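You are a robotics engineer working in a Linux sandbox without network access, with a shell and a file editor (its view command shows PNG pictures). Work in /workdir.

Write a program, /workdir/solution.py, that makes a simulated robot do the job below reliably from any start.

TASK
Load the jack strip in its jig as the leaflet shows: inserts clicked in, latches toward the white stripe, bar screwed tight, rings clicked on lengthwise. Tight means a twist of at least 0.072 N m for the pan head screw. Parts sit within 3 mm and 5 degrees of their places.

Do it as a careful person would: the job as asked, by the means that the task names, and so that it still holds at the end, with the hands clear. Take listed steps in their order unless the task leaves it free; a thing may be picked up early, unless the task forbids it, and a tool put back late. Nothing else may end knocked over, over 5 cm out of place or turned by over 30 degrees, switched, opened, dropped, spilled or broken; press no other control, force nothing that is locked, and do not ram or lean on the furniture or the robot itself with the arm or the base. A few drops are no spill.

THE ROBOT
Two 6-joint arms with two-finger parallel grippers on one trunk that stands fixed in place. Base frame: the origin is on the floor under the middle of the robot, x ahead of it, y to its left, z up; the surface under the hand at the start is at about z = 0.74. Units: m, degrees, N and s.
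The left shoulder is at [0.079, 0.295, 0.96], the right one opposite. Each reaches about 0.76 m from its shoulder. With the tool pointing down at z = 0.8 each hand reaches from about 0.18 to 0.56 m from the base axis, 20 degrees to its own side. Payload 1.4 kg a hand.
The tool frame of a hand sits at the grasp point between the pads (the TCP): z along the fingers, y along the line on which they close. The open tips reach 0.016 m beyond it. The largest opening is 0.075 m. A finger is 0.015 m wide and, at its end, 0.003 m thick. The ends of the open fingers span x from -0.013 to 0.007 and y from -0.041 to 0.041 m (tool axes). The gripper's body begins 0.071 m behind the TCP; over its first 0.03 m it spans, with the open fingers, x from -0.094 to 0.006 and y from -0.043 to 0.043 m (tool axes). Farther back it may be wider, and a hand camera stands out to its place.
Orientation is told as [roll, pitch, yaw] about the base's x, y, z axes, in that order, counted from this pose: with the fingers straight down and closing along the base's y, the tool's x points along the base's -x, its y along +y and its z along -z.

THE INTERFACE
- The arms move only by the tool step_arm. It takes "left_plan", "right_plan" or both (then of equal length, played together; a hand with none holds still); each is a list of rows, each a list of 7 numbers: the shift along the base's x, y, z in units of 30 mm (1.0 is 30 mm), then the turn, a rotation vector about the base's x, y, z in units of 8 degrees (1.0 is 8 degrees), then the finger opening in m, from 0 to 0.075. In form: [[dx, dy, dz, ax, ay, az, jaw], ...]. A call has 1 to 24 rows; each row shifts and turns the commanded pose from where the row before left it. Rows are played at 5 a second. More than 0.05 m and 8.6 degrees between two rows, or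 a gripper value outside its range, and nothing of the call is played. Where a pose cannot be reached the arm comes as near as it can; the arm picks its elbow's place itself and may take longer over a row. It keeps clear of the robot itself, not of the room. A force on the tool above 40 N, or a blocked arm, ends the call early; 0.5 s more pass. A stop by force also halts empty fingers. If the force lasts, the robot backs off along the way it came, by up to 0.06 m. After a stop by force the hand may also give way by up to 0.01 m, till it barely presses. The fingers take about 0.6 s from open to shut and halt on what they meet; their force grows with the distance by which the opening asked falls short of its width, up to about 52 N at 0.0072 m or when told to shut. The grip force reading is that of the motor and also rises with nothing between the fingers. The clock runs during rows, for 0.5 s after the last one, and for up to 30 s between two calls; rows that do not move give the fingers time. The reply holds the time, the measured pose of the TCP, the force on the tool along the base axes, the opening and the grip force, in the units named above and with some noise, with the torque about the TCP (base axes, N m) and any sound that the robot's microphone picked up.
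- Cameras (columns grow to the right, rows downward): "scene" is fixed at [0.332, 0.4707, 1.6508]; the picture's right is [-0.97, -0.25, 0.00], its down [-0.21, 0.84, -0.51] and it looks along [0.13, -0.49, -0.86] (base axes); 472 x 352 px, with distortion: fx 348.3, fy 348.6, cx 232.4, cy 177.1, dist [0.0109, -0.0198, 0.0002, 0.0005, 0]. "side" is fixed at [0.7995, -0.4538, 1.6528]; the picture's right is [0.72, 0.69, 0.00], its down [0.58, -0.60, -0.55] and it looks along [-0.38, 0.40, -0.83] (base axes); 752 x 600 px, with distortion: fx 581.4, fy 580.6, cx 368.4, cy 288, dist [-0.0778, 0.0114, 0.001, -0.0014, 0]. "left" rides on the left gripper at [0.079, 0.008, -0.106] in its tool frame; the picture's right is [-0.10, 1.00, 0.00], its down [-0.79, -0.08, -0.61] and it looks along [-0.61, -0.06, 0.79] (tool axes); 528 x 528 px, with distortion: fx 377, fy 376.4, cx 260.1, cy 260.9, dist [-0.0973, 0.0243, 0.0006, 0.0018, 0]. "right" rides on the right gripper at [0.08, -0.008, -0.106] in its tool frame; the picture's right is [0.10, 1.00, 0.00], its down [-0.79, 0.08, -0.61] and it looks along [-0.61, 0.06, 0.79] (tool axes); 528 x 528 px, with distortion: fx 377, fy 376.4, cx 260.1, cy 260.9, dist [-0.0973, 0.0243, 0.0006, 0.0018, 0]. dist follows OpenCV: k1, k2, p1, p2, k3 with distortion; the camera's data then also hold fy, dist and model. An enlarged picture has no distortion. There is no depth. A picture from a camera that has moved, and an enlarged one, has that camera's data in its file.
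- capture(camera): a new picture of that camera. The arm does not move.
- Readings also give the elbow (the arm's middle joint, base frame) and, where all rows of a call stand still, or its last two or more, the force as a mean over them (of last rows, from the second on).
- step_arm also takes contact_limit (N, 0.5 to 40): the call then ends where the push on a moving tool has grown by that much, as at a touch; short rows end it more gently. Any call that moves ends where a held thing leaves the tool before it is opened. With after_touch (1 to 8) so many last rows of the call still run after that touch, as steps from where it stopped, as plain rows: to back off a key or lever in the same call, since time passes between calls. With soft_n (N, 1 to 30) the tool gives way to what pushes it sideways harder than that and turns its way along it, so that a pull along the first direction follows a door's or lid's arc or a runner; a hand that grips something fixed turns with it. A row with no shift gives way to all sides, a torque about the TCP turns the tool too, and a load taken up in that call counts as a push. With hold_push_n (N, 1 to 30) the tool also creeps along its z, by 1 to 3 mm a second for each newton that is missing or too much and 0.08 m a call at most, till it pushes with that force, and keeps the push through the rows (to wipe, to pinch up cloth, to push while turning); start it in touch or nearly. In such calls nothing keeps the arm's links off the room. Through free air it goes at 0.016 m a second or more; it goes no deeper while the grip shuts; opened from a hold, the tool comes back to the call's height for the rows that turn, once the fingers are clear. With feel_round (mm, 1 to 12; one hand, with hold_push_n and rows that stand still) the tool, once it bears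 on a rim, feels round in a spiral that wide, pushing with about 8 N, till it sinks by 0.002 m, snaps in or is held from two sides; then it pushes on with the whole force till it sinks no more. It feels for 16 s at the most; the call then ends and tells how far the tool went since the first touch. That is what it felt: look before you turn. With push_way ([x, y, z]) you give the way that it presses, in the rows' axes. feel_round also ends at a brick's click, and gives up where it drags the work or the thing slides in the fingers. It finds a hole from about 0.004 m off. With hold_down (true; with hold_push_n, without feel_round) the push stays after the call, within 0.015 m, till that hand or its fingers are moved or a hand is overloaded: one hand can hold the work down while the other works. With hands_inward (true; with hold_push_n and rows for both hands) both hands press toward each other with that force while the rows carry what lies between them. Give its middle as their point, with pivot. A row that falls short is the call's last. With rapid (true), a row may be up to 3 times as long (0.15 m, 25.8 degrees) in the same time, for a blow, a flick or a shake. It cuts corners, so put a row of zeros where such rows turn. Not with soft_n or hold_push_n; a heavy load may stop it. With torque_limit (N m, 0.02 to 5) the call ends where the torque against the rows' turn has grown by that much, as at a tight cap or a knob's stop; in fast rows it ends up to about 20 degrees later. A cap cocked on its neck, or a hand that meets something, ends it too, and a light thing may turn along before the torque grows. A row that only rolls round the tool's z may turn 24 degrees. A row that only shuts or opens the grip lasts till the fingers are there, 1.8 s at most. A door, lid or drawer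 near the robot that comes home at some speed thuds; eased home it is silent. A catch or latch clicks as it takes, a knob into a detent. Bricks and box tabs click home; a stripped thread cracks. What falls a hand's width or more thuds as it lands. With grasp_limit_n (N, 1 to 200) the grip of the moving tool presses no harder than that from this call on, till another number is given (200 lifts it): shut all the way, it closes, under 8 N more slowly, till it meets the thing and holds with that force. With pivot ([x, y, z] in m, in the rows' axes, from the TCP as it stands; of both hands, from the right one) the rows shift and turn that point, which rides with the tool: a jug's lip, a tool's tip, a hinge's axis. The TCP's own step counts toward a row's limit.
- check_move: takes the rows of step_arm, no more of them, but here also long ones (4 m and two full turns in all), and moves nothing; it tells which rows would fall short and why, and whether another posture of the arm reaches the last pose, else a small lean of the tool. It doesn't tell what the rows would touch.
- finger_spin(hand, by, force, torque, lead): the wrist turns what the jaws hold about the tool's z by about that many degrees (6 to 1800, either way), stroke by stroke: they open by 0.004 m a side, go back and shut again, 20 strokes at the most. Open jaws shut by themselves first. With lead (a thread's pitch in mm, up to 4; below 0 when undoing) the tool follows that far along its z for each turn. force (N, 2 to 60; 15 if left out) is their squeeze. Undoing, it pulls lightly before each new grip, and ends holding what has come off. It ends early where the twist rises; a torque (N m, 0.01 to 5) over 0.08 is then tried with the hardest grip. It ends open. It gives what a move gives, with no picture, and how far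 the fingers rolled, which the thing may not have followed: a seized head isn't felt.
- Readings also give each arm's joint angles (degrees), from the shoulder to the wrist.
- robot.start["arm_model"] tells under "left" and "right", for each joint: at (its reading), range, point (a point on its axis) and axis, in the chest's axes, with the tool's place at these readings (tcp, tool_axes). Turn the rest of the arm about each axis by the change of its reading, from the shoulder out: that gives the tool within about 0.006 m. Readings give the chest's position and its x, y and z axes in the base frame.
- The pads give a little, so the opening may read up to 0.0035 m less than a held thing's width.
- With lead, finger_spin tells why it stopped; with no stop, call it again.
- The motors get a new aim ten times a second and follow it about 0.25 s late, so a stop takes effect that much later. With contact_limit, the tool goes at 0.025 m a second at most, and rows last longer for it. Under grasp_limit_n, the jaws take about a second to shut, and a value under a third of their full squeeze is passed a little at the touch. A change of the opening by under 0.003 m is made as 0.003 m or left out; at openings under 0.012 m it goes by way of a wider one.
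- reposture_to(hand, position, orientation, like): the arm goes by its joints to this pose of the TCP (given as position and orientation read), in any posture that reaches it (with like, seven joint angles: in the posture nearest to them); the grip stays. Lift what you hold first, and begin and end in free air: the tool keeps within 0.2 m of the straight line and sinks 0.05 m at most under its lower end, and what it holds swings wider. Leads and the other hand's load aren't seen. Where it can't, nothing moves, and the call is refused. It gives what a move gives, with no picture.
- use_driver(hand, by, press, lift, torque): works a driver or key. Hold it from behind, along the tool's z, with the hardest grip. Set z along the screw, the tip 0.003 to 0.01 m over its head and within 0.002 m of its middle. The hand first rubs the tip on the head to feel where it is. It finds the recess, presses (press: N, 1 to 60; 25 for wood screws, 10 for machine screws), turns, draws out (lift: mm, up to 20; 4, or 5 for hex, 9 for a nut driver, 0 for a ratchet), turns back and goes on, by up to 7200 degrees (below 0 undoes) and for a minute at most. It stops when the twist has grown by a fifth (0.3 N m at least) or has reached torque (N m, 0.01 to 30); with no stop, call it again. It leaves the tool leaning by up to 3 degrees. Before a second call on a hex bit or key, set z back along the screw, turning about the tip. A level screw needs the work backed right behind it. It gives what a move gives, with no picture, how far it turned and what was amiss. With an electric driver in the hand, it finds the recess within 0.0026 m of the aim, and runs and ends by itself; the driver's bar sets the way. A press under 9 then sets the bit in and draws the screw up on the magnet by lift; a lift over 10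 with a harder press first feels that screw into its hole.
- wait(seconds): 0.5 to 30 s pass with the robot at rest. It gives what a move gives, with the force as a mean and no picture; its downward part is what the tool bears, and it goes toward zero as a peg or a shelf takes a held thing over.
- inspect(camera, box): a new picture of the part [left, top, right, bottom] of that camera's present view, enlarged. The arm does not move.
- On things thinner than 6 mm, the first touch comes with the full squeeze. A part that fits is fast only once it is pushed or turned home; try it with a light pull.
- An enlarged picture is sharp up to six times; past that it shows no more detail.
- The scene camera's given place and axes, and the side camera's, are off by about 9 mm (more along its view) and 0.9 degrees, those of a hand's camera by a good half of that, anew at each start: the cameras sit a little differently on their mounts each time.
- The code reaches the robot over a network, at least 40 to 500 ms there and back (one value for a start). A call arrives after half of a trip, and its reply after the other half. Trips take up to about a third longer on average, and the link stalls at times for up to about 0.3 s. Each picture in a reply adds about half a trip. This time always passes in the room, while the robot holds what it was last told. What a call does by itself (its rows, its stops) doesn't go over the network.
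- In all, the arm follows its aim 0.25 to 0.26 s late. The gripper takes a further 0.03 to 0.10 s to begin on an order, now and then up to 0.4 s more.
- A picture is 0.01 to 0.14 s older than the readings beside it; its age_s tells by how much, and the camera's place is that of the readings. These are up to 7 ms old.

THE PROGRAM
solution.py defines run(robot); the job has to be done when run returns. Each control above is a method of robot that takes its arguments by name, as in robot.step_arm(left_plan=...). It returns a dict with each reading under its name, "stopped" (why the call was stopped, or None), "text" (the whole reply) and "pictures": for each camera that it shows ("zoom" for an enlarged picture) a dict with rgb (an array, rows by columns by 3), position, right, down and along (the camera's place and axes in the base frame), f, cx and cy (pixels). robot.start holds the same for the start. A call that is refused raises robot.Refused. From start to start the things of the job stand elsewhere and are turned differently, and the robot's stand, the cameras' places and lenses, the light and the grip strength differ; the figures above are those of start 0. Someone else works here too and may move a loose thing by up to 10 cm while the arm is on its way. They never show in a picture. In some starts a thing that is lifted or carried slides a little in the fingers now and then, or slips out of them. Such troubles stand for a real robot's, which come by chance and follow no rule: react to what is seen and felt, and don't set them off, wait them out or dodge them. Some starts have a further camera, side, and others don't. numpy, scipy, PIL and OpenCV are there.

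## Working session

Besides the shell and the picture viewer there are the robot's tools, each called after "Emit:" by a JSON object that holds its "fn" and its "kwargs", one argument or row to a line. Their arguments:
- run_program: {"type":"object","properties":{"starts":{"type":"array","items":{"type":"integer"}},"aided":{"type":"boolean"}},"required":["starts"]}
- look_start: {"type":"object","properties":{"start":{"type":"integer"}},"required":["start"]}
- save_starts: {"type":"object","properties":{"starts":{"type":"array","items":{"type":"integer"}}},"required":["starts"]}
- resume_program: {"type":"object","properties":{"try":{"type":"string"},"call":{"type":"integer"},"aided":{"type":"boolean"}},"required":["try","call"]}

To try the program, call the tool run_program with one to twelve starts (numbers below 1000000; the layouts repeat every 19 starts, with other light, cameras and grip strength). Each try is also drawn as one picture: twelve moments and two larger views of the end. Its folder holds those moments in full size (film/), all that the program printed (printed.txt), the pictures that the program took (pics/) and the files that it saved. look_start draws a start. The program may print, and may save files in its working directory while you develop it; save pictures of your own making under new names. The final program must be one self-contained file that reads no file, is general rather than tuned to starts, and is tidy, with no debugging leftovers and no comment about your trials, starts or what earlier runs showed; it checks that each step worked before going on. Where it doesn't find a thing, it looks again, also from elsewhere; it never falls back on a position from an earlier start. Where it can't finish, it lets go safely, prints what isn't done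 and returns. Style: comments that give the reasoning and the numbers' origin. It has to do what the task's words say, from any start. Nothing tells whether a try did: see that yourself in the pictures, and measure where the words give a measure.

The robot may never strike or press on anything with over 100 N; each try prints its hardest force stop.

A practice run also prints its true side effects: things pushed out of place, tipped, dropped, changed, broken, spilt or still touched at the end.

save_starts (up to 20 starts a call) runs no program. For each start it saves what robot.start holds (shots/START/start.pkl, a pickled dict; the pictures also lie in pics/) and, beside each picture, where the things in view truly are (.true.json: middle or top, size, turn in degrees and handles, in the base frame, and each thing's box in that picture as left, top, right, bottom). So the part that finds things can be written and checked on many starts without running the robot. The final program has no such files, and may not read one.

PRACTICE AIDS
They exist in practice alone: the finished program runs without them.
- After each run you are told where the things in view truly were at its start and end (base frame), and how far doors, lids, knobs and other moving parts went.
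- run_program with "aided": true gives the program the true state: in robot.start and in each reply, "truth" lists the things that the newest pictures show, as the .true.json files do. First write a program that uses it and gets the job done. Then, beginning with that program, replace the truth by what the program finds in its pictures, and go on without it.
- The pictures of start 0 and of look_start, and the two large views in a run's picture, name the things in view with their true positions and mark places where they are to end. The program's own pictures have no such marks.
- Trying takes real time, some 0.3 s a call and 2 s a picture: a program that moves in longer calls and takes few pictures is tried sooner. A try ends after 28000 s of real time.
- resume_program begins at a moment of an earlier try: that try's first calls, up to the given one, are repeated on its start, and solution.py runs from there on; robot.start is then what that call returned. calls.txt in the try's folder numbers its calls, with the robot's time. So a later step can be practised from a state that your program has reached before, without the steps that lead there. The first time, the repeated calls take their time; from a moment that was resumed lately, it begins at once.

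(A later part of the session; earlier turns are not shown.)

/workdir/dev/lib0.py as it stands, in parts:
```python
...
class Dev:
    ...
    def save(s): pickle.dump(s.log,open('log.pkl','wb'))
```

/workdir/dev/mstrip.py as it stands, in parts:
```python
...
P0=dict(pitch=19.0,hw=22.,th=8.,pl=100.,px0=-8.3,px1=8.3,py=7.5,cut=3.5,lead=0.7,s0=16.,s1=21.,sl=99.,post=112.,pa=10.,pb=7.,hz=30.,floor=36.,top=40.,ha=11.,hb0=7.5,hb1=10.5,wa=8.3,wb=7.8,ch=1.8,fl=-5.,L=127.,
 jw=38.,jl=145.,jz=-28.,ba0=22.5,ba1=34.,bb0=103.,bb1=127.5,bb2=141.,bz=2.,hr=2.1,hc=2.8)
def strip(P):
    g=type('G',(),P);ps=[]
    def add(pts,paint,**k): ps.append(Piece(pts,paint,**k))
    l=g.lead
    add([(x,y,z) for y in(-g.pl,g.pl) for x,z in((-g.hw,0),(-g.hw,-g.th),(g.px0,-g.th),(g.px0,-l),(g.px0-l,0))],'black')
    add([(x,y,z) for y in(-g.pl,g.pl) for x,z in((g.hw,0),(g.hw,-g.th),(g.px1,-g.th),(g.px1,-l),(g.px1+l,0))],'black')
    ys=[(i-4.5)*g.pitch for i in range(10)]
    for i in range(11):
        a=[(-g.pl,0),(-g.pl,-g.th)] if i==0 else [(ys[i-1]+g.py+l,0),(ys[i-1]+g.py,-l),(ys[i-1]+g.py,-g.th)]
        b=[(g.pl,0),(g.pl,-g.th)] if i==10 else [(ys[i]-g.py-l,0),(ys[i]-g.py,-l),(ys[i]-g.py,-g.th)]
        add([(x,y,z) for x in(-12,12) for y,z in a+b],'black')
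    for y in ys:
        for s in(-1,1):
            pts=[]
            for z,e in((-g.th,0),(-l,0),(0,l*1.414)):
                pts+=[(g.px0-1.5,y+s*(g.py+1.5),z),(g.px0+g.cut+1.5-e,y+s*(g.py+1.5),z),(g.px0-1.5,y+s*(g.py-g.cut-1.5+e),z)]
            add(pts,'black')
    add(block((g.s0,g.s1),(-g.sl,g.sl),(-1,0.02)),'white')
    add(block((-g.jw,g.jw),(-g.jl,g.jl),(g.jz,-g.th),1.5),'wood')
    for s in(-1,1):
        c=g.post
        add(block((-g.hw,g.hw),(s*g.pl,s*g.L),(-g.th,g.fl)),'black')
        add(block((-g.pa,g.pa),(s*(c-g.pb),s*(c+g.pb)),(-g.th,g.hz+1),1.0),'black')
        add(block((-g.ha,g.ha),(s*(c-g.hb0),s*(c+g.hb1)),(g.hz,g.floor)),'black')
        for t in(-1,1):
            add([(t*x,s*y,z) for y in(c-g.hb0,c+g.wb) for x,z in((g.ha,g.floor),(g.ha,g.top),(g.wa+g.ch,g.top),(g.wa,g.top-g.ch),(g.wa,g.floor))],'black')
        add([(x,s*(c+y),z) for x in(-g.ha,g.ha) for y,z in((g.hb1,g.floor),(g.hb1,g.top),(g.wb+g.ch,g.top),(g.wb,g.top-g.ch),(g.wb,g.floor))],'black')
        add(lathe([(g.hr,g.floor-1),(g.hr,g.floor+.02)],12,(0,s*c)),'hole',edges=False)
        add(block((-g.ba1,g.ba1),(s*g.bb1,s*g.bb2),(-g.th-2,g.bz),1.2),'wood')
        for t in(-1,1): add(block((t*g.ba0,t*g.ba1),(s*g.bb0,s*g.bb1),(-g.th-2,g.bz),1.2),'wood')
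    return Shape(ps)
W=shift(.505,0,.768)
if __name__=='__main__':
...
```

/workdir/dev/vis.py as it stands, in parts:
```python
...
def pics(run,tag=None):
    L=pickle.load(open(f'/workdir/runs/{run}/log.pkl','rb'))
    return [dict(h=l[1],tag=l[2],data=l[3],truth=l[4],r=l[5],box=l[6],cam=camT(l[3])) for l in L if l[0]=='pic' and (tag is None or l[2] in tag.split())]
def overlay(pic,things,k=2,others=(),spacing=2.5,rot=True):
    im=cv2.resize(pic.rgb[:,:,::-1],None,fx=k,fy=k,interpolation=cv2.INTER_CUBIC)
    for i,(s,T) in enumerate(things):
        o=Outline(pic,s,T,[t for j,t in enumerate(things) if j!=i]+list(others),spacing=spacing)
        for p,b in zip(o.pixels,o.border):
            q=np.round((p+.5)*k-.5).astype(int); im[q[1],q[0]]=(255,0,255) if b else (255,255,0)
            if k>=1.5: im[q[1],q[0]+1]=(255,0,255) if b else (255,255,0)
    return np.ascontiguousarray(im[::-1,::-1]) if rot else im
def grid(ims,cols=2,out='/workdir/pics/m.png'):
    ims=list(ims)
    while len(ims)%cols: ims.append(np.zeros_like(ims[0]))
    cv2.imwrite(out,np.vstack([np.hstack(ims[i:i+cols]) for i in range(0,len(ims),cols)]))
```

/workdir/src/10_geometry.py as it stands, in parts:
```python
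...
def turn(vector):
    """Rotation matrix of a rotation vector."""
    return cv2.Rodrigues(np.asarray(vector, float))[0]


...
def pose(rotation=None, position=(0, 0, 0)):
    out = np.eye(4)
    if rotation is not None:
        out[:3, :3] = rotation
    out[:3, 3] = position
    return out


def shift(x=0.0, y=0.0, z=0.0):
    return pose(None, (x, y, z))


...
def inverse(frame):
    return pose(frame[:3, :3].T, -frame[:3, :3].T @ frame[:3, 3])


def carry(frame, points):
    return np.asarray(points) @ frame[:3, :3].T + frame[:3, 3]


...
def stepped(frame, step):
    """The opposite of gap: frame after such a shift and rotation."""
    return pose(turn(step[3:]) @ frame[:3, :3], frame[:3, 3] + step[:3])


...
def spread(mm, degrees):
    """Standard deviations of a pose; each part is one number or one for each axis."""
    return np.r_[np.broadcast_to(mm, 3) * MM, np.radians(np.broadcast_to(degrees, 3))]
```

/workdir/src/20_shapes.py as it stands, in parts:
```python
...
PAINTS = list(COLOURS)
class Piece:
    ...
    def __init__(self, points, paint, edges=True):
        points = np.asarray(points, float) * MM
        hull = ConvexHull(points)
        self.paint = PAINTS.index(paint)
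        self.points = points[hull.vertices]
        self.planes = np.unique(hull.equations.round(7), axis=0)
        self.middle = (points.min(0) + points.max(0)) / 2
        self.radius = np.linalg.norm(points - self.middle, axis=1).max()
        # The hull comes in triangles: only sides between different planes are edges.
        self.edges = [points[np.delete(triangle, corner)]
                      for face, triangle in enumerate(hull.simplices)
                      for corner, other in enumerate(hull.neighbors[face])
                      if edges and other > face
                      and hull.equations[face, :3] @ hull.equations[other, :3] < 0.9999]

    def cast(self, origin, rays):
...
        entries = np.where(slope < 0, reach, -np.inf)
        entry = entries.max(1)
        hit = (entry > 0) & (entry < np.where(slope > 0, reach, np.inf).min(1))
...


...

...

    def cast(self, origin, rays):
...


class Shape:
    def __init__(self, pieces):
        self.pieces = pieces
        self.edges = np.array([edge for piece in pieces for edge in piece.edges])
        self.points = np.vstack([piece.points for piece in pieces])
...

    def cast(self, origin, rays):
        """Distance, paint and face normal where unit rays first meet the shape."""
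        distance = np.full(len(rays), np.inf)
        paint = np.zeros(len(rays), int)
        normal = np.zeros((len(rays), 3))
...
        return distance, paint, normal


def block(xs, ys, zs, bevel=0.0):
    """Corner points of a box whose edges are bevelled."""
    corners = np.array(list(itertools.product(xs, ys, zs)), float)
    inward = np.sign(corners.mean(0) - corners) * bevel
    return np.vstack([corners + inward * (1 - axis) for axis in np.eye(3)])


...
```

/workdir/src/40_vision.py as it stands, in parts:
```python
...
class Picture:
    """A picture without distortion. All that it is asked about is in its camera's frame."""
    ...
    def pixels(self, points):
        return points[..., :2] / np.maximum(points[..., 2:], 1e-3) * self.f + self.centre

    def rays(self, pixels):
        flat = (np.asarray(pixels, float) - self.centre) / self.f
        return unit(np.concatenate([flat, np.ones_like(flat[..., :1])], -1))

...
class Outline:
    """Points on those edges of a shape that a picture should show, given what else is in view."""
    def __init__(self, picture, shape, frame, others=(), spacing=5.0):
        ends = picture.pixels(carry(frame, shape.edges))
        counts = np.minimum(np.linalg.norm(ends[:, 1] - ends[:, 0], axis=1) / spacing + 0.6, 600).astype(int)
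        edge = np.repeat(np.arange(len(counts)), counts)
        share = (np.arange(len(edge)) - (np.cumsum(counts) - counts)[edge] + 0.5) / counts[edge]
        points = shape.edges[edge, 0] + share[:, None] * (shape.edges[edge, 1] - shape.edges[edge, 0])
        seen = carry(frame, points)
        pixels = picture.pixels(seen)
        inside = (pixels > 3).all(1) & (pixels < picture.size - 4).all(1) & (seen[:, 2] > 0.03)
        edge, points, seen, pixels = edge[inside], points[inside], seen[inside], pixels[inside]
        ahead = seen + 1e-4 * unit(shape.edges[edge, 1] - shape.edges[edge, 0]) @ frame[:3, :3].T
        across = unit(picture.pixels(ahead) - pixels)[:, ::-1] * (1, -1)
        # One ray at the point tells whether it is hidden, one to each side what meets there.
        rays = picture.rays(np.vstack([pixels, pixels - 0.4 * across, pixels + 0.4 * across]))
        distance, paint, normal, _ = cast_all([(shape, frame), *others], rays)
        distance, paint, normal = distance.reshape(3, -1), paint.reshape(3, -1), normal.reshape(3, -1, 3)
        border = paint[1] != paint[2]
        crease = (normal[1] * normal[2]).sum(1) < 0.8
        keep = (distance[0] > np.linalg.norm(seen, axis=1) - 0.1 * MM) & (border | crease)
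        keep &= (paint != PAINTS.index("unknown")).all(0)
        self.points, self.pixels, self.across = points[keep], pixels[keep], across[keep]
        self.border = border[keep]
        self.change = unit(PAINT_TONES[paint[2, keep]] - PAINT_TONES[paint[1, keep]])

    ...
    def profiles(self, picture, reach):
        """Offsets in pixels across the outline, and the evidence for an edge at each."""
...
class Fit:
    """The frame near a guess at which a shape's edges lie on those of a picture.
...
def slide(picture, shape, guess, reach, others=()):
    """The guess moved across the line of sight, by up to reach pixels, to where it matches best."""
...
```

View /workdir/pics/m.png

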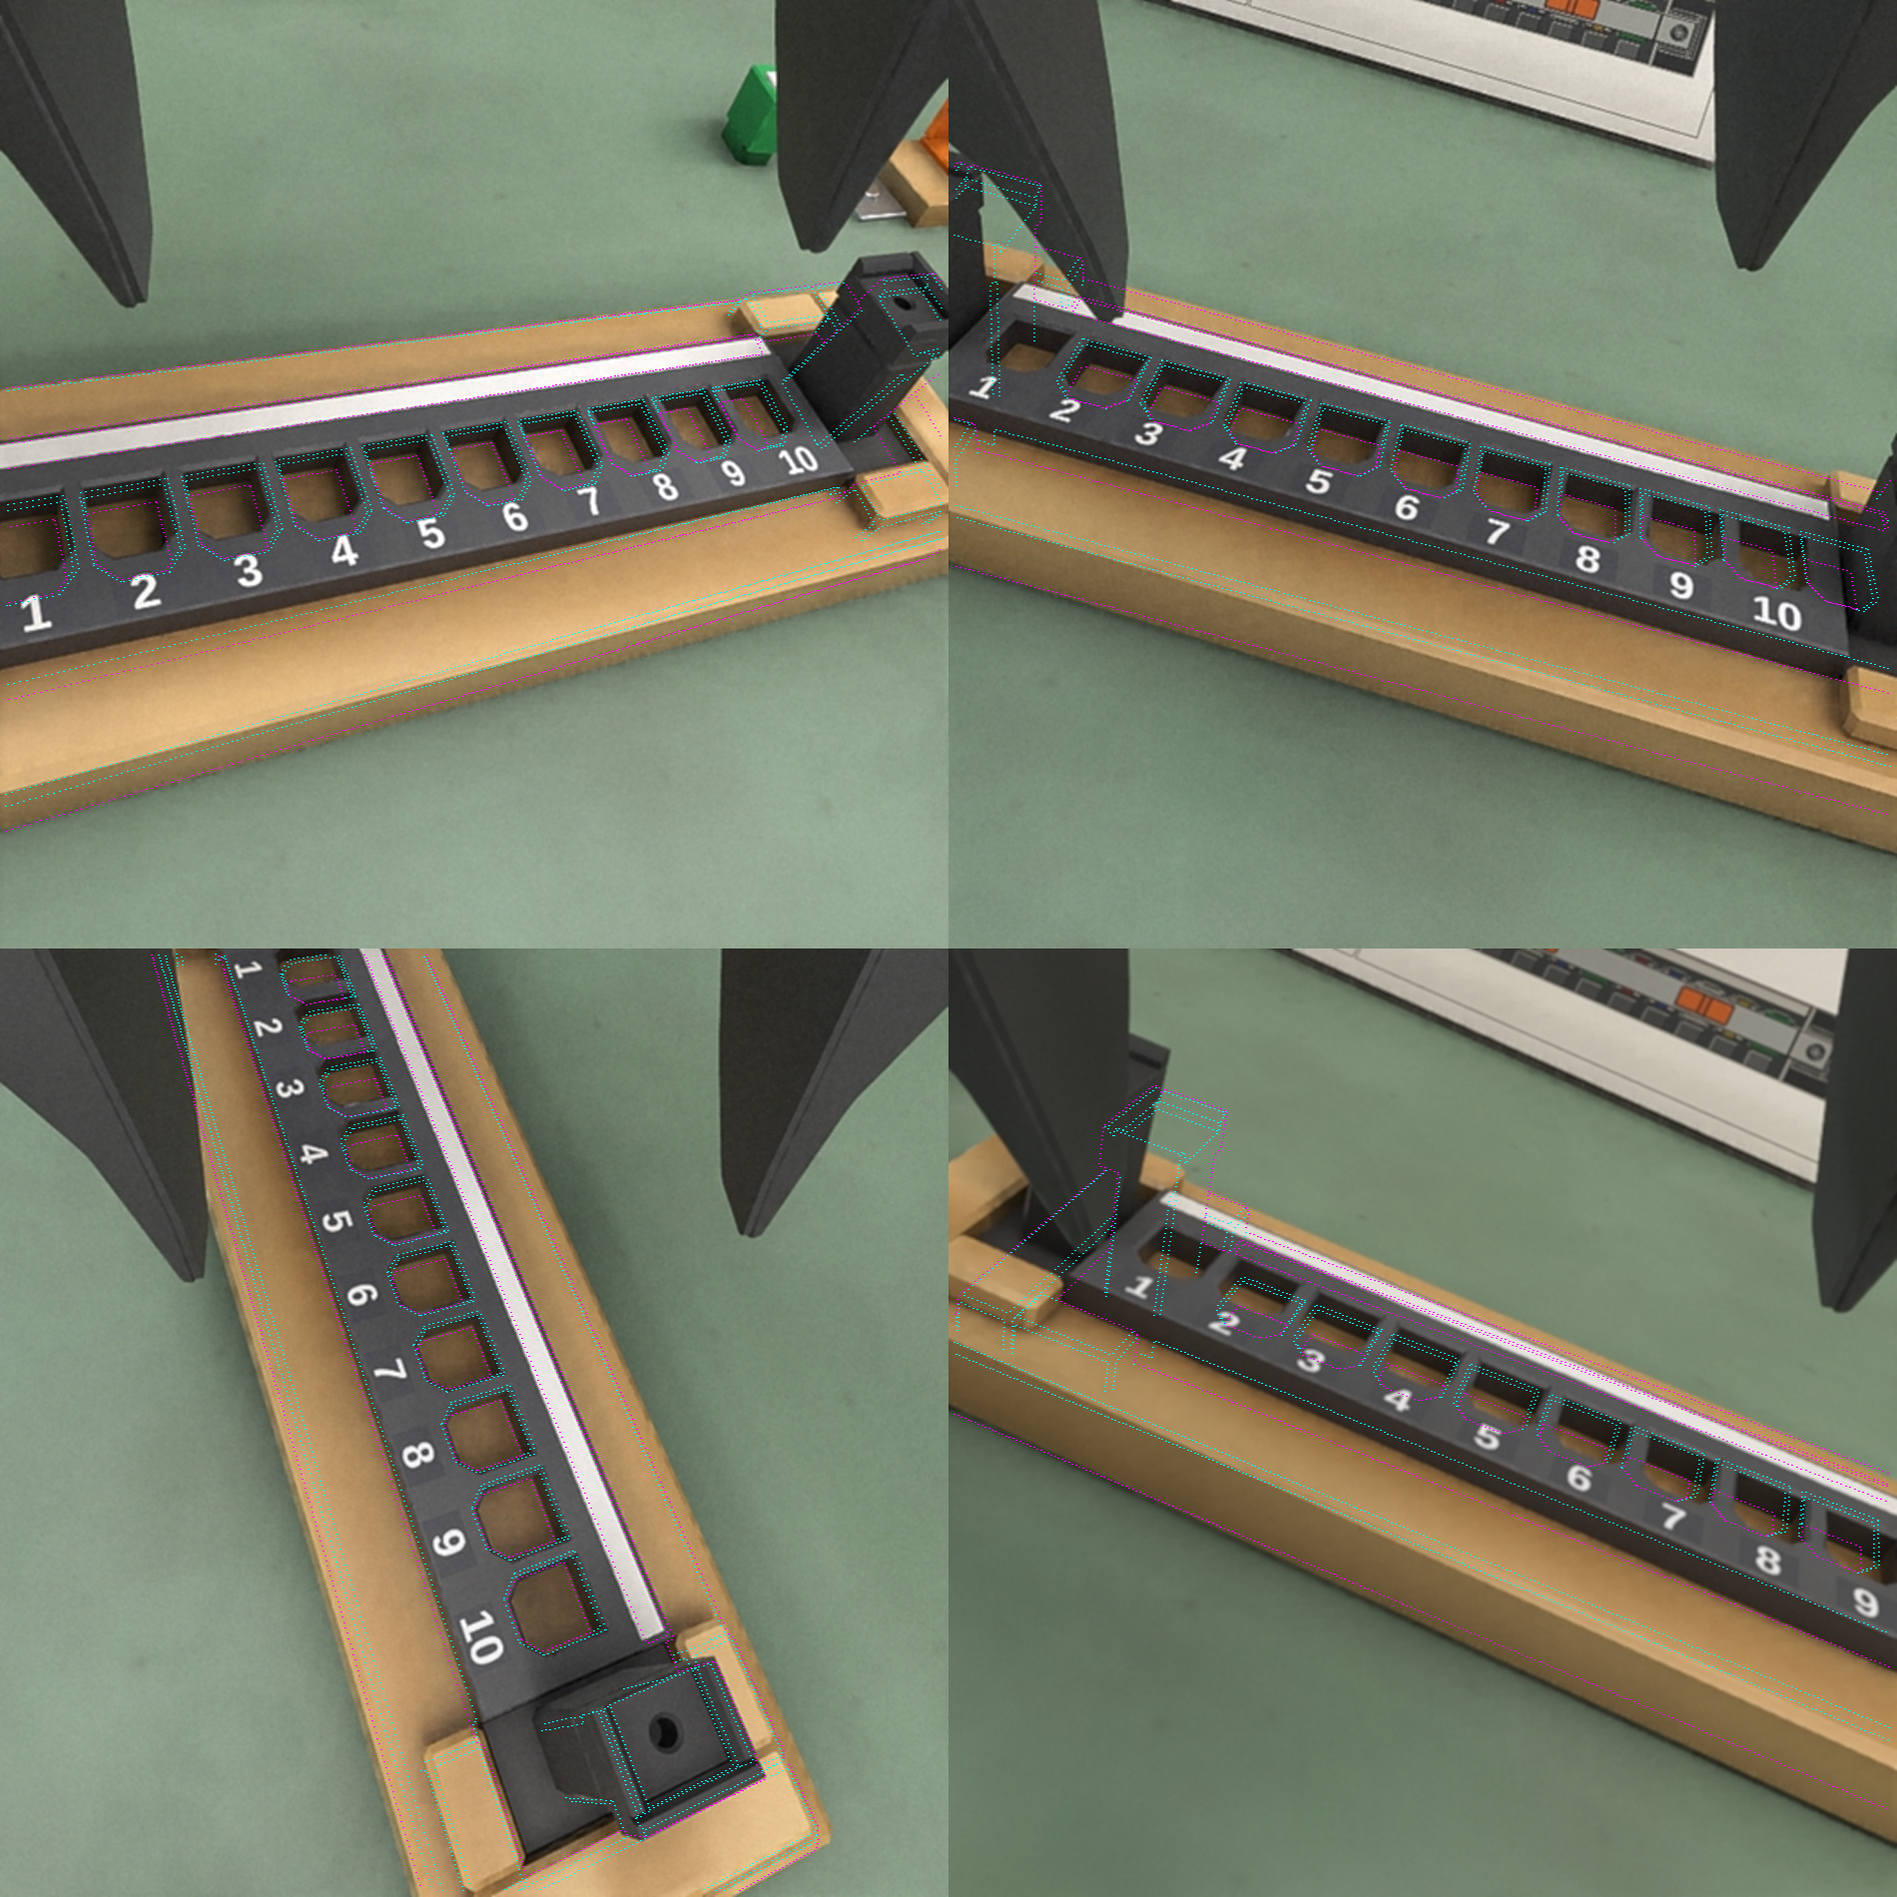

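```bash
cd /workdir; python3 - <<'E'
s=open('src/20_shapes.py').read()
old=s[s.index("class Shape:"):s.index("def block(")]
new='''class Lettering:
    """White print on the plane z = 0, from a mask whose rows run along x and columns along y."""

    def __init__(self, mask, corner, step):
        self.paint = PAINTS.index("white")
        self.mask, self.corner, self.step = mask, np.array(corner) * MM, step * MM
        self.height = 0.02 * MM   # just above what it is printed on
        self.edges = []
        for contour in cv2.findContours(mask, cv2.RETR_LIST, cv2.CHAIN_APPROX_NONE)[0]:
            flat = cv2.approxPolyDP(contour, 0.1 / step, True)[:, 0, ::-1] * self.step + self.corner
            loop = np.c_[flat, np.full(len(flat), self.height)]
            self.edges += list(np.stack([loop, np.roll(loop, 1, 0)], 1))
        self.points = np.vstack(self.edges)
        self.middle = self.points.mean(0)
        self.radius = np.linalg.norm(self.points - self.middle, axis=1).max()

    def cast(self, origin, rays):
        reach = (self.height - origin[2]) / (rays[:, 2] + 1e-15)
        cells = ((origin[:2] + reach[:, None] * rays[:, :2] - self.corner) / self.step).round()
        cells = np.clip(cells, 0, np.array(self.mask.shape) - 1).astype(int)
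        hit = (reach > 0) & (self.mask[cells[:, 0], cells[:, 1]] > 0)
        return np.where(hit, reach, np.inf), np.tile(Z, (len(rays), 1))


class Shape:
    def __init__(self, pieces):
        self.pieces = pieces
        self.edges = np.array([edge for piece in pieces for edge in piece.edges])
        self.points = np.vstack([piece.points for piece in pieces])
        self.middles = np.array([piece.middle for piece in pieces])
        self.radii = np.array([piece.radius for piece in pieces])

    def cast(self, origin, rays):
        """Distance, paint and face normal where unit rays first meet the shape."""
        distance = np.full(len(rays), np.inf)
        paint = np.zeros(len(rays), int)
        normal = np.zeros((len(rays), 3))
        to_middles = self.middles - origin
        # Only the rays through a piece's bounding ball need the full test.
        passing = (to_middles @ rays.T) ** 2 > ((to_middles ** 2).sum(1) - self.radii ** 2)[:, None]
        for index in np.flatnonzero(passing.any(1)):
            near = np.flatnonzero(passing[index])
            reach, facing = self.pieces[index].cast(origin, rays[near])
            first = reach < distance[near]
            distance[near[first]], normal[near[first]] = reach[first], facing[first]
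            paint[near[first]] = self.pieces[index].paint
        return distance, paint, normal


'''
s=s.replace(old,new)
s=s.replace('''@ hull.equations[other, :3] < 0.9999]
''','''@ hull.equations[other, :3] < 0.9999]

    def cast(self, origin, rays):
        slope = rays @ self.planes[:, :3].T + 1e-15
        reach = -(self.planes[:, :3] @ origin + self.planes[:, 3]) / slope
        entries = np.where(slope < 0, reach, -np.inf)
        entry = entries.max(1)
        hit = (entry > 0) & (entry < np.where(slope > 0, reach, np.inf).min(1))
        return np.where(hit, entry, np.inf), self.planes[entries.argmax(1), :3]
''')
open('src/20_shapes.py','w').write(s)
E
cat > dev/tex.py <<'E'
from mstrip import *
STEP=0.05
def rect(pic,T,x0=-25,x1=25,y0=-105,y1=105,z=0,step=STEP):
    gx,gy=np.meshgrid(np.arange(x0,x1,step),np.arange(y0,y1,step),indexing='ij')
    uv=pic.pixels(carry(T,np.stack([gx,gy,gx*0+z],-1)*MM)).astype(np.float32)
    ok=(uv>1).all(-1)&(uv<526).all(-1)
    return cv2.remap(pic.rgb,uv,None,cv2.INTER_CUBIC),ok
if __name__=='__main__':
    a=pics('004_start1','strip')[7];pic=Picture(a['data'])
    px=np.array([(1023-950,284),(1013-950,296),(1833-950,503),(1834-950,520),(1851-950,641),(1111-950,402),(1762-950,589)])
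    px=527-((px+.5)/1.8-.5)
    P=np.array([(21,99,0),(16,99,0),(21,-99,0),(16,-99,0),(-22,-100,0),(-8.3,66.5,-.7),(-8.3,-85.5,-.7)])*MM
    K=np.array([[pic.f,0,pic.centre[0]],[0,pic.f,pic.centre[1]],[0,0,1]])
    g=inverse(a['cam'])@W
    ok,r,t=cv2.solvePnP(P,px,K,None,cv2.Rodrigues(g[:3,:3])[0],g[:3,3].reshape(3,1).copy(),True)
    T=pose(turn(r.ravel()),t.ravel());print(pic.pixels(carry(T,P))-px,gap(a['cam']@T,W)*[1e3,1e3,1e3,57,57,57])
    im,ok=rect(pic,T);np.save('tex0.npy',im)
    cv2.imwrite('../pics/m.png',cv2.resize(im[::-1,::-1,::-1],None,fx=.45,fy=.45))
E
cd dev; python3 tex.py
```

```text
[[-2.52 -1.13]
 [-2.55 -0.81]
 [ 4.62  1.35]
 [ 3.91  2.25]
 [-0.48 -6.34]
 [ 4.87  1.95]
 [-7.56  3.18]] [ 2.55 12.13 -0.52  5.97  2.55  2.54]
```

View /workdir/pics/m.png

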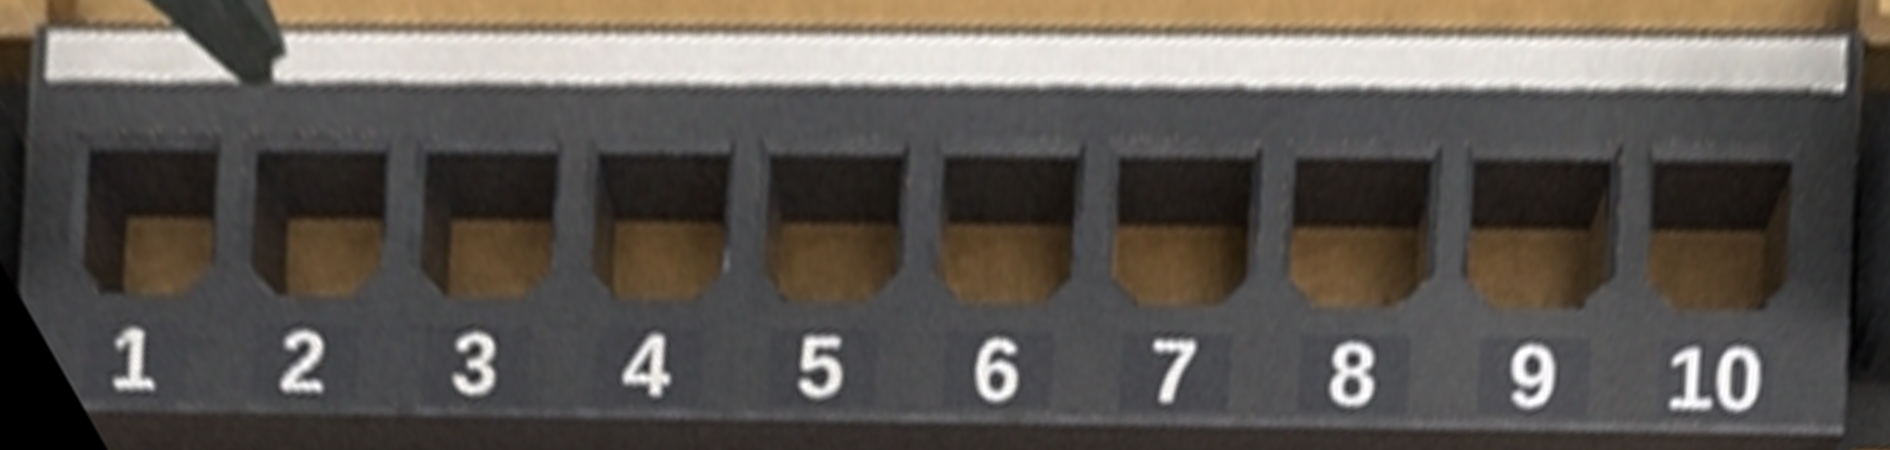

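```bash
cd /workdir; sed -i 's/^        self.border = border\[keep\]$/        self.border = border[keep]\n        self.edge = edge[keep]  #DEV/' src/40_vision.py
cat >> dev/vis.py <<'E'
def edge_derivs(model,P,keys):
    S=model(P);D=[]
    for k in keys:
        Q=dict(P);Q[k]+=0.003;S2=model(Q);d=[]
        for a,b in zip(S.pieces,S2.pieces):
            if not len(a.edges):continue
            e=np.array(a.edges)
            if isinstance(a,Lettering): d.append(np.zeros_like(e)+[0,0,b.height-a.height]);continue
            df=b.points[None,None]-e[:,:,None];i=np.linalg.norm(df,axis=-1).argmin(-1)
            d.append(np.take_along_axis(df,i[...,None,None],2)[:,:,0])
        D.append(np.clip(np.vstack(d)/0.003,-.02,.02))
    return S,np.stack(D,-1)
def bundle(model,P,keys,views,reach=6,sig=3.,P0=None,minscore=0.2):
    """views: dicts with pic,T,guess,loose,others. One relinearisation."""
    S,D=edge_derivs(model,P,keys);n=len(keys);obs=[]
    for v in views:
        oth=v.get('others',());oth=oth(v) if callable(oth) else oth
        o=Outline(v['pic'],S,v['T'],oth)
        if len(o.points)<20:continue
        off,ev=o.profiles(v['pic'],reach);seen=carry(v['T'],o.points)
        sl=np.c_[o.across,-(o.across*seen[:,:2]).sum(1)/seen[:,2]]*(v['pic'].f/seen[:,2:])@v['T'][:3,:3]
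        E=S.edges[o.edge];t=np.linalg.norm(o.points-E[:,0],axis=1)/np.linalg.norm(E[:,1]-E[:,0],axis=1)
        dp=D[o.edge,0]*(1-t)[:,None,None]+D[o.edge,1]*t[:,None,None]
        obs.append(dict(v=v,off=off,ev=ev,A=np.c_[sl,np.cross(o.points,sl)],B=np.einsum('nc,nck->nk',sl,dp),x=np.zeros(6),o=o,home=gap(inverse(v['T'])@v['guess'],np.eye(4))))
    y=np.zeros(n);y0=np.array([(P0 or P)[k]-P[k] for k in keys])
    for w in np.geomspace(reach/2,0.7,14):
        H=np.eye(n)/sig**2;g=(y0-y)/sig**2
        for b in obs:
            now=b['A']@b['x']+b['B']@y;pull=b['ev']**2*np.exp(-.5*((b['off']-now[:,None])/w)**2);tot=pull.sum(1)+1e-9
            miss=pull@b['off']/tot-now;tr=tot/(tot+.3)/(3*w)**2;pr=np.diag(1/b['v']['loose']**2)
            AA=(b['A'].T*tr)@b['A']+pr;AB=(b['A'].T*tr)@b['B'];Ag=(b['A'].T*tr)@miss+pr@(b['home']-b['x']);Ai=np.linalg.inv(AA)
            H+=(b['B'].T*tr)@b['B']-AB.T@Ai@AB;g+=(b['B'].T*tr)@miss-AB.T@Ai@Ag;b['s']=(Ai,AB,Ag)
            b['v']['score']=(b['ev']*np.exp(-.5*((b['off']-now[:,None])/1.2)**2)).max(1)[b['o'].border].mean()
        dy=np.linalg.solve(H,g);y+=dy
        for b in obs: Ai,AB,Ag=b['s'];b['x']+=Ai@(Ag-AB@dy)
    for b in obs:b['v']['T']=b['v']['T']@stepped(np.eye(4),b['x'])
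    P=dict(P)
    for k,d in zip(keys,y):P[k]+=d
    return P,dict(zip(keys,np.sqrt(np.diag(np.linalg.inv(H)))))
def showP(P,sd={}): print(', '.join('%s=%.2f'%(k,v)+('(?%.1f)'%sd[k] if sd.get(k,0)>.1 else '') for k,v in P.items()))
E
python3 - <<'E'
s=open('dev/mstrip.py').read()
s=s.replace("def strip(P):","LET=[]\ndef strip(P):").replace("    return Shape(ps)\nW","    return Shape(ps+LET)\nW").replace("(-1,0.02)),'white')","(-1,g.sz)),'white')").replace("hr=2.1,","hr=2.1,sz=0.1,jb=2.,").replace("(g.jz,-g.th),1.5)","(g.jz,-g.th),g.jb)")
open('dev/mstrip.py','w').write(s)
E
cat > dev/ba1.py <<'E'
from tex import *
im=np.load('tex0.npy')
def src(x,y): return (im.shape[1]-1-x/.45,im.shape[0]-1-y/.45)
def dst(x,y): return ((y+105)/STEP,(x+25)/STEP)
H=cv2.getPerspectiveTransform(np.float32([src(153,149),src(1544,160),src(134,359),src(1533,376)]),np.float32([dst(7.4,85.5),dst(7.4,-66.5),dst(-16.5,85.5),dst(-16.5,-66.5)]))
im=cv2.warpPerspective(im,H,im.shape[1::-1])
def setlet(gray,th):
    m=(gray>th).astype(np.uint8);m[int(14/STEP):]=0;m[:int(4/STEP)]=0;m[:,:int(10/STEP)]=0;m[:,-int(10/STEP):]=0
    LET[:]=[Lettering(m,(-25,-105),STEP)]
setlet(im[:,:,2],150)
P=dict(P0,th=6.5,jz=-26.5,jw=36);S=strip(P)
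views=[]
for run in('004_start1','004_start2','004_start3'):
  for a in pics(run,'strip'):
    pic=Picture(a['data']);g=inverse(a['cam'])@W
    g2,sc=slide(pic,S,g,50)
    fs=[Fit(pic,S,g2@shift(0,k*.019,0),spread(10,4),reaches=(16,8,4)) for k in(-1,-.5,0,.5,1)]
    f=max(fs,key=lambda f:f.score)
    views.append(dict(a=a,run=run,pic=pic,T=f.frame,guess=f.frame,loose=spread(30,10),score=f.score))
print(np.array([v['score'] for v in views]))
keys=[k for k in P if k not in('pitch','hr','hc')]
for it,reach in enumerate((10,8,6,6,4,4)):
    good=[v for v in views if v['score']>np.percentile([v['score'] for v in views],40 if it<3 else 15)]
    P,sd=bundle(strip,P,keys,good,reach,P0=P0);showP(P,sd)
    acc=[]
    for v in good[::2]:
        r,ok=rect(v['pic'],v['T'],x1=-10);r=r[:,:,2].astype(np.float32);r[~ok]=np.nan;acc.append((r/np.nanpercentile(r,99)).astype(np.float16))
    t=np.nan_to_num(np.nanmean(np.array(acc),0,dtype=np.float32));setlet(t,(np.median(t)+np.percentile(t,99))/2)
    S=strip(P)
    for v in views:
        if it in(2,4): 
            f=max([Fit(v['pic'],S,v['T']@shift(0,k*.019,0),spread(10,4),reaches=(12,4)) for k in(-1,0,1)],key=lambda f:f.score)
        else: f=Fit(v['pic'],S,v['T'],spread(10,4),reaches=(8,4))
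        v['T']=v['guess']=f.frame;v['score']=f.score
    print(np.percentile([v['score'] for v in views],[0,10,50,90]))
pickle.dump((P,t,[(v['T'],v['score']) for v in views]),open('ba1.pkl','wb'))
cv2.imwrite('../pics/m2.png',cv2.resize((t[::-1,::-1]*255).clip(0,255).astype(np.uint8),None,fx=.45,fy=.45))
grid([overlay(v['pic'],[(S,v['T'])],1.8) for v in [views[i] for i in(5,10)]])
E
cd dev; time python3 ba1.py
```

```text
[0.36 0.33 0.32 0.34 0.34 0.44 0.34 0.3  0.46 0.42 0.37 0.38 0.43 0.45 0.37 0.3  0.34 0.41 0.31 0.41 0.35 0.32 0.36 0.31 0.35 0.38 0.25 0.17 0.32 0.41 0.17 0.22 0.16 0.36 0.2  0.15 0.18 0.32 0.38
 0.3  0.4  0.35 0.35 0.35 0.35 0.36 0.37 0.43 0.33 0.46 0.37 0.2  0.45 0.24 0.17 0.28 0.19 0.19 0.24 0.19 0.4  0.39 0.31 0.42 0.37 0.41 0.38 0.31 0.3  0.37 0.29 0.35 0.33 0.4  0.28 0.37 0.38 0.36
 0.37 0.36 0.35 0.34 0.35 0.32 0.38 0.38 0.34 0.36 0.34 0.3  0.33 0.3  0.29 0.42 0.34 0.34 0.38 0.41 0.31 0.33 0.39 0.34 0.42 0.36 0.34 0.38 0.18 0.27 0.32 0.31 0.17 0.23 0.29 0.16 0.31 0.37 0.28
 0.42 0.19 0.34 0.41 0.36 0.39 0.24 0.39 0.35 0.32 0.17 0.17 0.16 0.16 0.17]
pitch=19.00, hw=21.78, th=6.87, pl=99.48, px0=-8.43, px1=7.72, py=7.19, cut=3.12, lead=0.05, s0=14.30, s1=20.10, sl=97.82, post=109.54, pa=11.64, pb=7.49, hz=27.66(?0.2), floor=34.90, top=39.03, ha=11.07, hb0=7.96, hb1=10.92, wa=8.18, wb=8.21, ch=2.73, fl=-1.18, L=124.09, jw=40.08, jl=145.63, jz=-19.81(?0.1), ba0=22.17, ba1=34.61, bb0=99.71, bb1=124.52, bb2=141.64, bz=-0.18, hr=2.10, sz=0.85, jb=0.83, hc=2.80
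[0.18 0.26 0.48 0.55]
pitch=19.00, hw=21.67, th=7.09, pl=99.44, px0=-8.29, px1=7.70, py=7.22, cut=3.04, lead=0.08, s0=14.40, s1=20.15, sl=97.83, post=109.39, pa=11.59, pb=7.53, hz=26.49(?0.1), floor=34.95, top=38.75, ha=11.66, hb0=7.73, hb1=11.11, wa=8.25, wb=7.71, ch=3.45, fl=-1.59, L=124.27, jw=41.72, jl=146.54, jz=-25.43, ba0=22.03, ba1=34.30, bb0=99.60, bb1=124.45, bb2=141.55, bz=-0.20, hr=2.10, sz=0.61, jb=2.43, hc=2.80
[0.14 0.44 0.56 0.62]
pitch=19.00, hw=21.54, th=7.15, pl=99.45, px0=-8.13, px1=7.82, py=7.23, cut=3.05, lead=0.08, s0=14.42, s1=20.13, sl=97.76, post=109.18, pa=11.56, pb=7.53, hz=28.81(?0.2), floor=35.07, top=38.92, ha=11.67, hb0=7.63, hb1=11.23, wa=8.12, wb=7.66, ch=3.56, fl=-1.42, L=124.25, jw=41.57, jl=146.48, jz=-27.32, ba0=21.97, ba1=34.11, bb0=99.55, bb1=124.35, bb2=141.46, bz=-0.07, hr=2.10, sz=0.72, jb=2.31, hc=2.80
[0.17 0.53 0.6  0.63]
pitch=19.00, hw=21.57, th=7.08, pl=99.46, px0=-8.16, px1=7.76, py=7.21, cut=3.03, lead=0.07, s0=14.41, s1=20.14, sl=97.81, post=109.20, pa=11.56, pb=7.49, hz=29.33(?0.1), floor=35.13, top=38.93, ha=11.68, hb0=7.60, hb1=11.25, wa=8.12, wb=7.65, ch=3.58, fl=-1.43, L=124.26, jw=41.62, jl=146.52, jz=-27.57, ba0=21.97, ba1=34.17, bb0=99.56, bb1=124.36, bb2=141.50, bz=-0.10, hr=2.10, sz=0.68, jb=2.45, hc=2.80
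[0.19 0.54 0.6  0.63]
pitch=19.00, hw=21.55, th=7.04, pl=99.40, px0=-8.13, px1=7.77, py=7.21, cut=3.03, lead=0.07, s0=14.41, s1=20.14, sl=97.78, post=109.23, pa=11.54, pb=7.51, hz=29.37(?0.1), floor=35.20, top=38.98, ha=11.68, hb0=7.65, hb1=11.16, wa=8.09, wb=7.53, ch=3.60, fl=-1.37, L=124.22, jw=41.60, jl=146.45, jz=-27.55, ba0=21.96, ba1=34.15, bb0=99.53, bb1=124.31, bb2=141.45, bz=-0.05, hr=2.10, sz=0.72, jb=2.46, hc=2.80
[0.21 0.56 0.6  0.64]
pitch=19.00, hw=21.54, th=7.04, pl=99.36, px0=-8.11, px1=7.78, py=7.21, cut=3.03, lead=0.06, s0=14.42, s1=20.13, sl=97.76, post=109.23, pa=11.54, pb=7.52, hz=29.38(?0.1), floor=35.22, top=39.00, ha=11.68, hb0=7.66, hb1=11.16, wa=8.09, wb=7.52, ch=3.61, fl=-1.35, L=124.20, jw=41.60, jl=146.43, jz=-27.54, ba0=21.95, ba1=34.15, bb0=99.52, bb1=124.29, bb2=141.44, bz=-0.03, hr=2.10, sz=0.73, jb=2.46, hc=2.80
[0.22 0.55 0.6  0.64]
real	4m40.830s
user	8m28.538s
sys	0m5.166s
```

```bash
cd /workdir; sed -i '1i import os;os.environ["OMP_NUM_THREADS"]="1";os.environ["OPENBLAS_NUM_THREADS"]="1"' dev/vis.py
cat > dev/ba2.py <<'E'
from tex import *
P,t,TT=pickle.load(open('ba1.pkl','rb'))
k=19.4/19
P={a:b*k for a,b in P.items()};P.update(lead=0.8,th=8.,sz=0.1,top=39.5,floor=35.2,hz=29,jz=-28.,ch=2.2,wa=8.3,wb=8,fl=-2.,bz=-0.5,lh=0.05,hr=2.1)
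def setlet(gray,th,k=1):
    m=(gray>th).astype(np.uint8);m[int(14/STEP):]=0;m[:int(4/STEP)]=0;m[:,:int(10/STEP)]=0;m[:,-int(10/STEP):]=0
    global L0;L0=Lettering(m,(-25*k,-105*k),STEP*k)
import copy
def model(P):
    L=copy.copy(L0);L.height=max(P['lh'],0.01)*MM+(P['lh']-PP['lh'])*MM*(P['lh']<.01);L.edges=[e*[1,1,0]+[0,0,L.height] for e in L0.edges];LET[:]=[L];return strip(P)
PP=P
setlet(t,(np.median(t)+np.percentile(t,99))/2,k)
views=[];i=0
for run in('004_start1','004_start2','004_start3'):
  for a in pics(run,'strip'):
    T,sc=TT[i];i+=1;T=T.copy();T[:3,3]*=k;T=T@shift(z=.0005)
    if sc>.55 and i%2: views.append(dict(a=a,run=run,pic=Picture(a['data']),T=T,guess=T,loose=spread(30,10),score=sc))
S=model(P);close=[]
for a in pics('003_start0','post port'):
    pic=Picture(a['data']);g=inverse(a['cam'])@W
    g2,sc=slide(pic,S,g,150);g2,sc=slide(pic,S,g2,24)
    f=Fit(pic,S,g2,spread(6,3),reaches=(24,16,8,4));print(f.score)
    close.append(dict(a=a,pic=pic,T=f.frame,guess=f.frame,loose=spread(30,10),score=f.score))
keys=[k for k in P if k not in('pitch','hr','hc')]
for it,reach in enumerate((8,4,4,4,3,3)):
    PP=P;P,sd=bundle(model,P,keys,views+close,reach);showP(P,sd);PP=P
    P['lh']=max(P['lh'],.01);P['sz']=max(P['sz'],.01);P['ch']=min(P['ch'],3)
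    acc=[]
    for v in views:
        r,ok=rect(v['pic'],v['T'],x1=-10,z=P['lh']);r=r[:,:,2].astype(np.float32);r[~ok]=np.nan;acc.append((r/np.nanpercentile(r,99)).astype(np.float16))
    t=np.nan_to_num(np.nanmean(np.array(acc),0,dtype=np.float32));setlet(t,(np.median(t)+np.percentile(t,99))/2)
    print(np.percentile([v['score'] for v in views],[0,10,50,90]),np.array([v['score'] for v in close]))
S=model(P)
pickle.dump((P,t,[v['T'] for v in close]),open('ba2.pkl','wb'))
cv2.imwrite('../pics/m2.png',cv2.resize((t[::-1,::-1]*255).clip(0,255).astype(np.uint8),None,fx=.45,fy=.45))
ims=[]
for v in [close[i] for i in(1,3)]:
    v['pic'].rgb=(255*(v['pic'].rgb/255)**.6).astype(np.uint8);ims.append(overlay(v['pic'],[(S,v['T'])],1.7,spacing=5))
grid(ims)
E
cd dev; time python3 ba2.py
```

```text
0.6545259481761934
0.5759567458037956
0.6331741151226192
0.4848159735912048
0.6759147107247662
0.5295359633595653
0.6371048108979409
pitch=19.40, hw=21.94, th=7.12, pl=101.40, px0=-8.19, px1=8.07, py=7.38, cut=3.15, lead=0.01, s0=14.80, s1=20.50, sl=99.80, post=111.55, pa=11.70, pb=7.85, hz=30.24(?0.1), floor=36.08, top=40.01, ha=11.93, hb0=7.95, hb1=11.38, wa=8.27, wb=7.84, ch=1.51, fl=-1.01, L=126.84, jw=42.39, jl=149.39, jz=-27.89, ba0=22.37, ba1=34.79, bb0=101.62, bb1=126.89, bb2=144.33, bz=0.11, hr=2.10, sz=0.91, jb=2.37, hc=2.86, lh=0.76
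[0.57 0.6  0.63 0.66] [0.71 0.59 0.69 0.55 0.7  0.56 0.68]
pitch=19.40, hw=21.95, th=7.10, pl=101.34, px0=-8.19, px1=8.05, py=7.38, cut=3.12, lead=0.01, s0=14.77, s1=20.49, sl=99.70, post=111.51, pa=11.69, pb=7.86, hz=30.20(?0.1), floor=36.06, top=40.01, ha=11.93, hb0=7.97, hb1=11.35, wa=8.30, wb=7.84, ch=1.47, fl=-1.09, L=126.82, jw=42.41, jl=149.34, jz=-27.94, ba0=22.38, ba1=34.81, bb0=101.56, bb1=126.84, bb2=144.27, bz=0.12, hr=2.10, sz=0.93, jb=2.42, hc=2.86, lh=1.00
[0.57 0.58 0.61 0.66] [0.7  0.64 0.69 0.53 0.7  0.57 0.64]
pitch=19.40, hw=21.96, th=7.09, pl=101.32, px0=-8.22, px1=8.03, py=7.38, cut=3.12, lead=0.00, s0=14.76, s1=20.49, sl=99.67, post=111.47, pa=11.70, pb=7.86, hz=30.16(?0.1), floor=36.05, top=39.99, ha=11.92, hb0=7.97, hb1=11.35, wa=8.30, wb=7.84, ch=1.47, fl=-1.11, L=126.79, jw=42.42, jl=149.31, jz=-27.99, ba0=22.39, ba1=34.82, bb0=101.53, bb1=126.81, bb2=144.24, bz=0.08, hr=2.10, sz=0.92, jb=2.46, hc=2.86, lh=1.08
[0.56 0.58 0.62 0.66] [0.72 0.63 0.71 0.54 0.71 0.61 0.66]
pitch=19.40, hw=21.97, th=7.09, pl=101.30, px0=-8.23, px1=8.02, py=7.38, cut=3.12, lead=0.00, s0=14.76, s1=20.49, sl=99.66, post=111.46, pa=11.70, pb=7.85, hz=30.16(?0.1), floor=36.05, top=39.98, ha=11.92, hb0=7.98, hb1=11.34, wa=8.29, wb=7.82, ch=1.48, fl=-1.11, L=126.78, jw=42.42, jl=149.30, jz=-28.00, ba0=22.39, ba1=34.82, bb0=101.52, bb1=126.79, bb2=144.23, bz=0.08, hr=2.10, sz=0.90, jb=2.47, hc=2.86, lh=1.12
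[0.57 0.58 0.62 0.66] [0.72 0.63 0.71 0.54 0.71 0.62 0.65]
pitch=19.40, hw=21.97, th=7.12, pl=101.31, px0=-8.22, px1=8.07, py=7.39, cut=3.12, lead=0.01, s0=14.76, s1=20.49, sl=99.65, post=111.45, pa=11.69, pb=7.86, hz=30.15(?0.1), floor=36.03, top=39.99, ha=11.93, hb0=7.97, hb1=11.34, wa=8.31, wb=7.84, ch=1.45, fl=-1.11, L=126.78, jw=42.43, jl=149.30, jz=-27.96, ba0=22.40, ba1=34.83, bb0=101.51, bb1=126.79, bb2=144.23, bz=0.08, hr=2.10, sz=0.90, jb=2.43, hc=2.86, lh=1.13
[0.57 0.58 0.62 0.66] [0.72 0.63 0.72 0.54 0.72 0.62 0.66]
pitch=19.40, hw=21.98, th=7.08, pl=101.29, px0=-8.24, px1=8.01, py=7.37, cut=3.12, lead=0.00, s0=14.75, s1=20.48, sl=99.64, post=111.44, pa=11.69, pb=7.86, hz=30.14(?0.1), floor=36.03, top=39.97, ha=11.92, hb0=7.97, hb1=11.33, wa=8.31, wb=7.83, ch=1.46, fl=-1.12, L=126.77, jw=42.43, jl=149.28, jz=-28.05, ba0=22.40, ba1=34.83, bb0=101.50, bb1=126.78, bb2=144.22, bz=0.07, hr=2.10, sz=0.90, jb=2.51, hc=2.86, lh=1.13
[0.57 0.58 0.62 0.66] [0.72 0.64 0.72 0.54 0.72 0.62 0.66]
real	1m10.947s
user	1m9.921s
sys	0m4.729s
```

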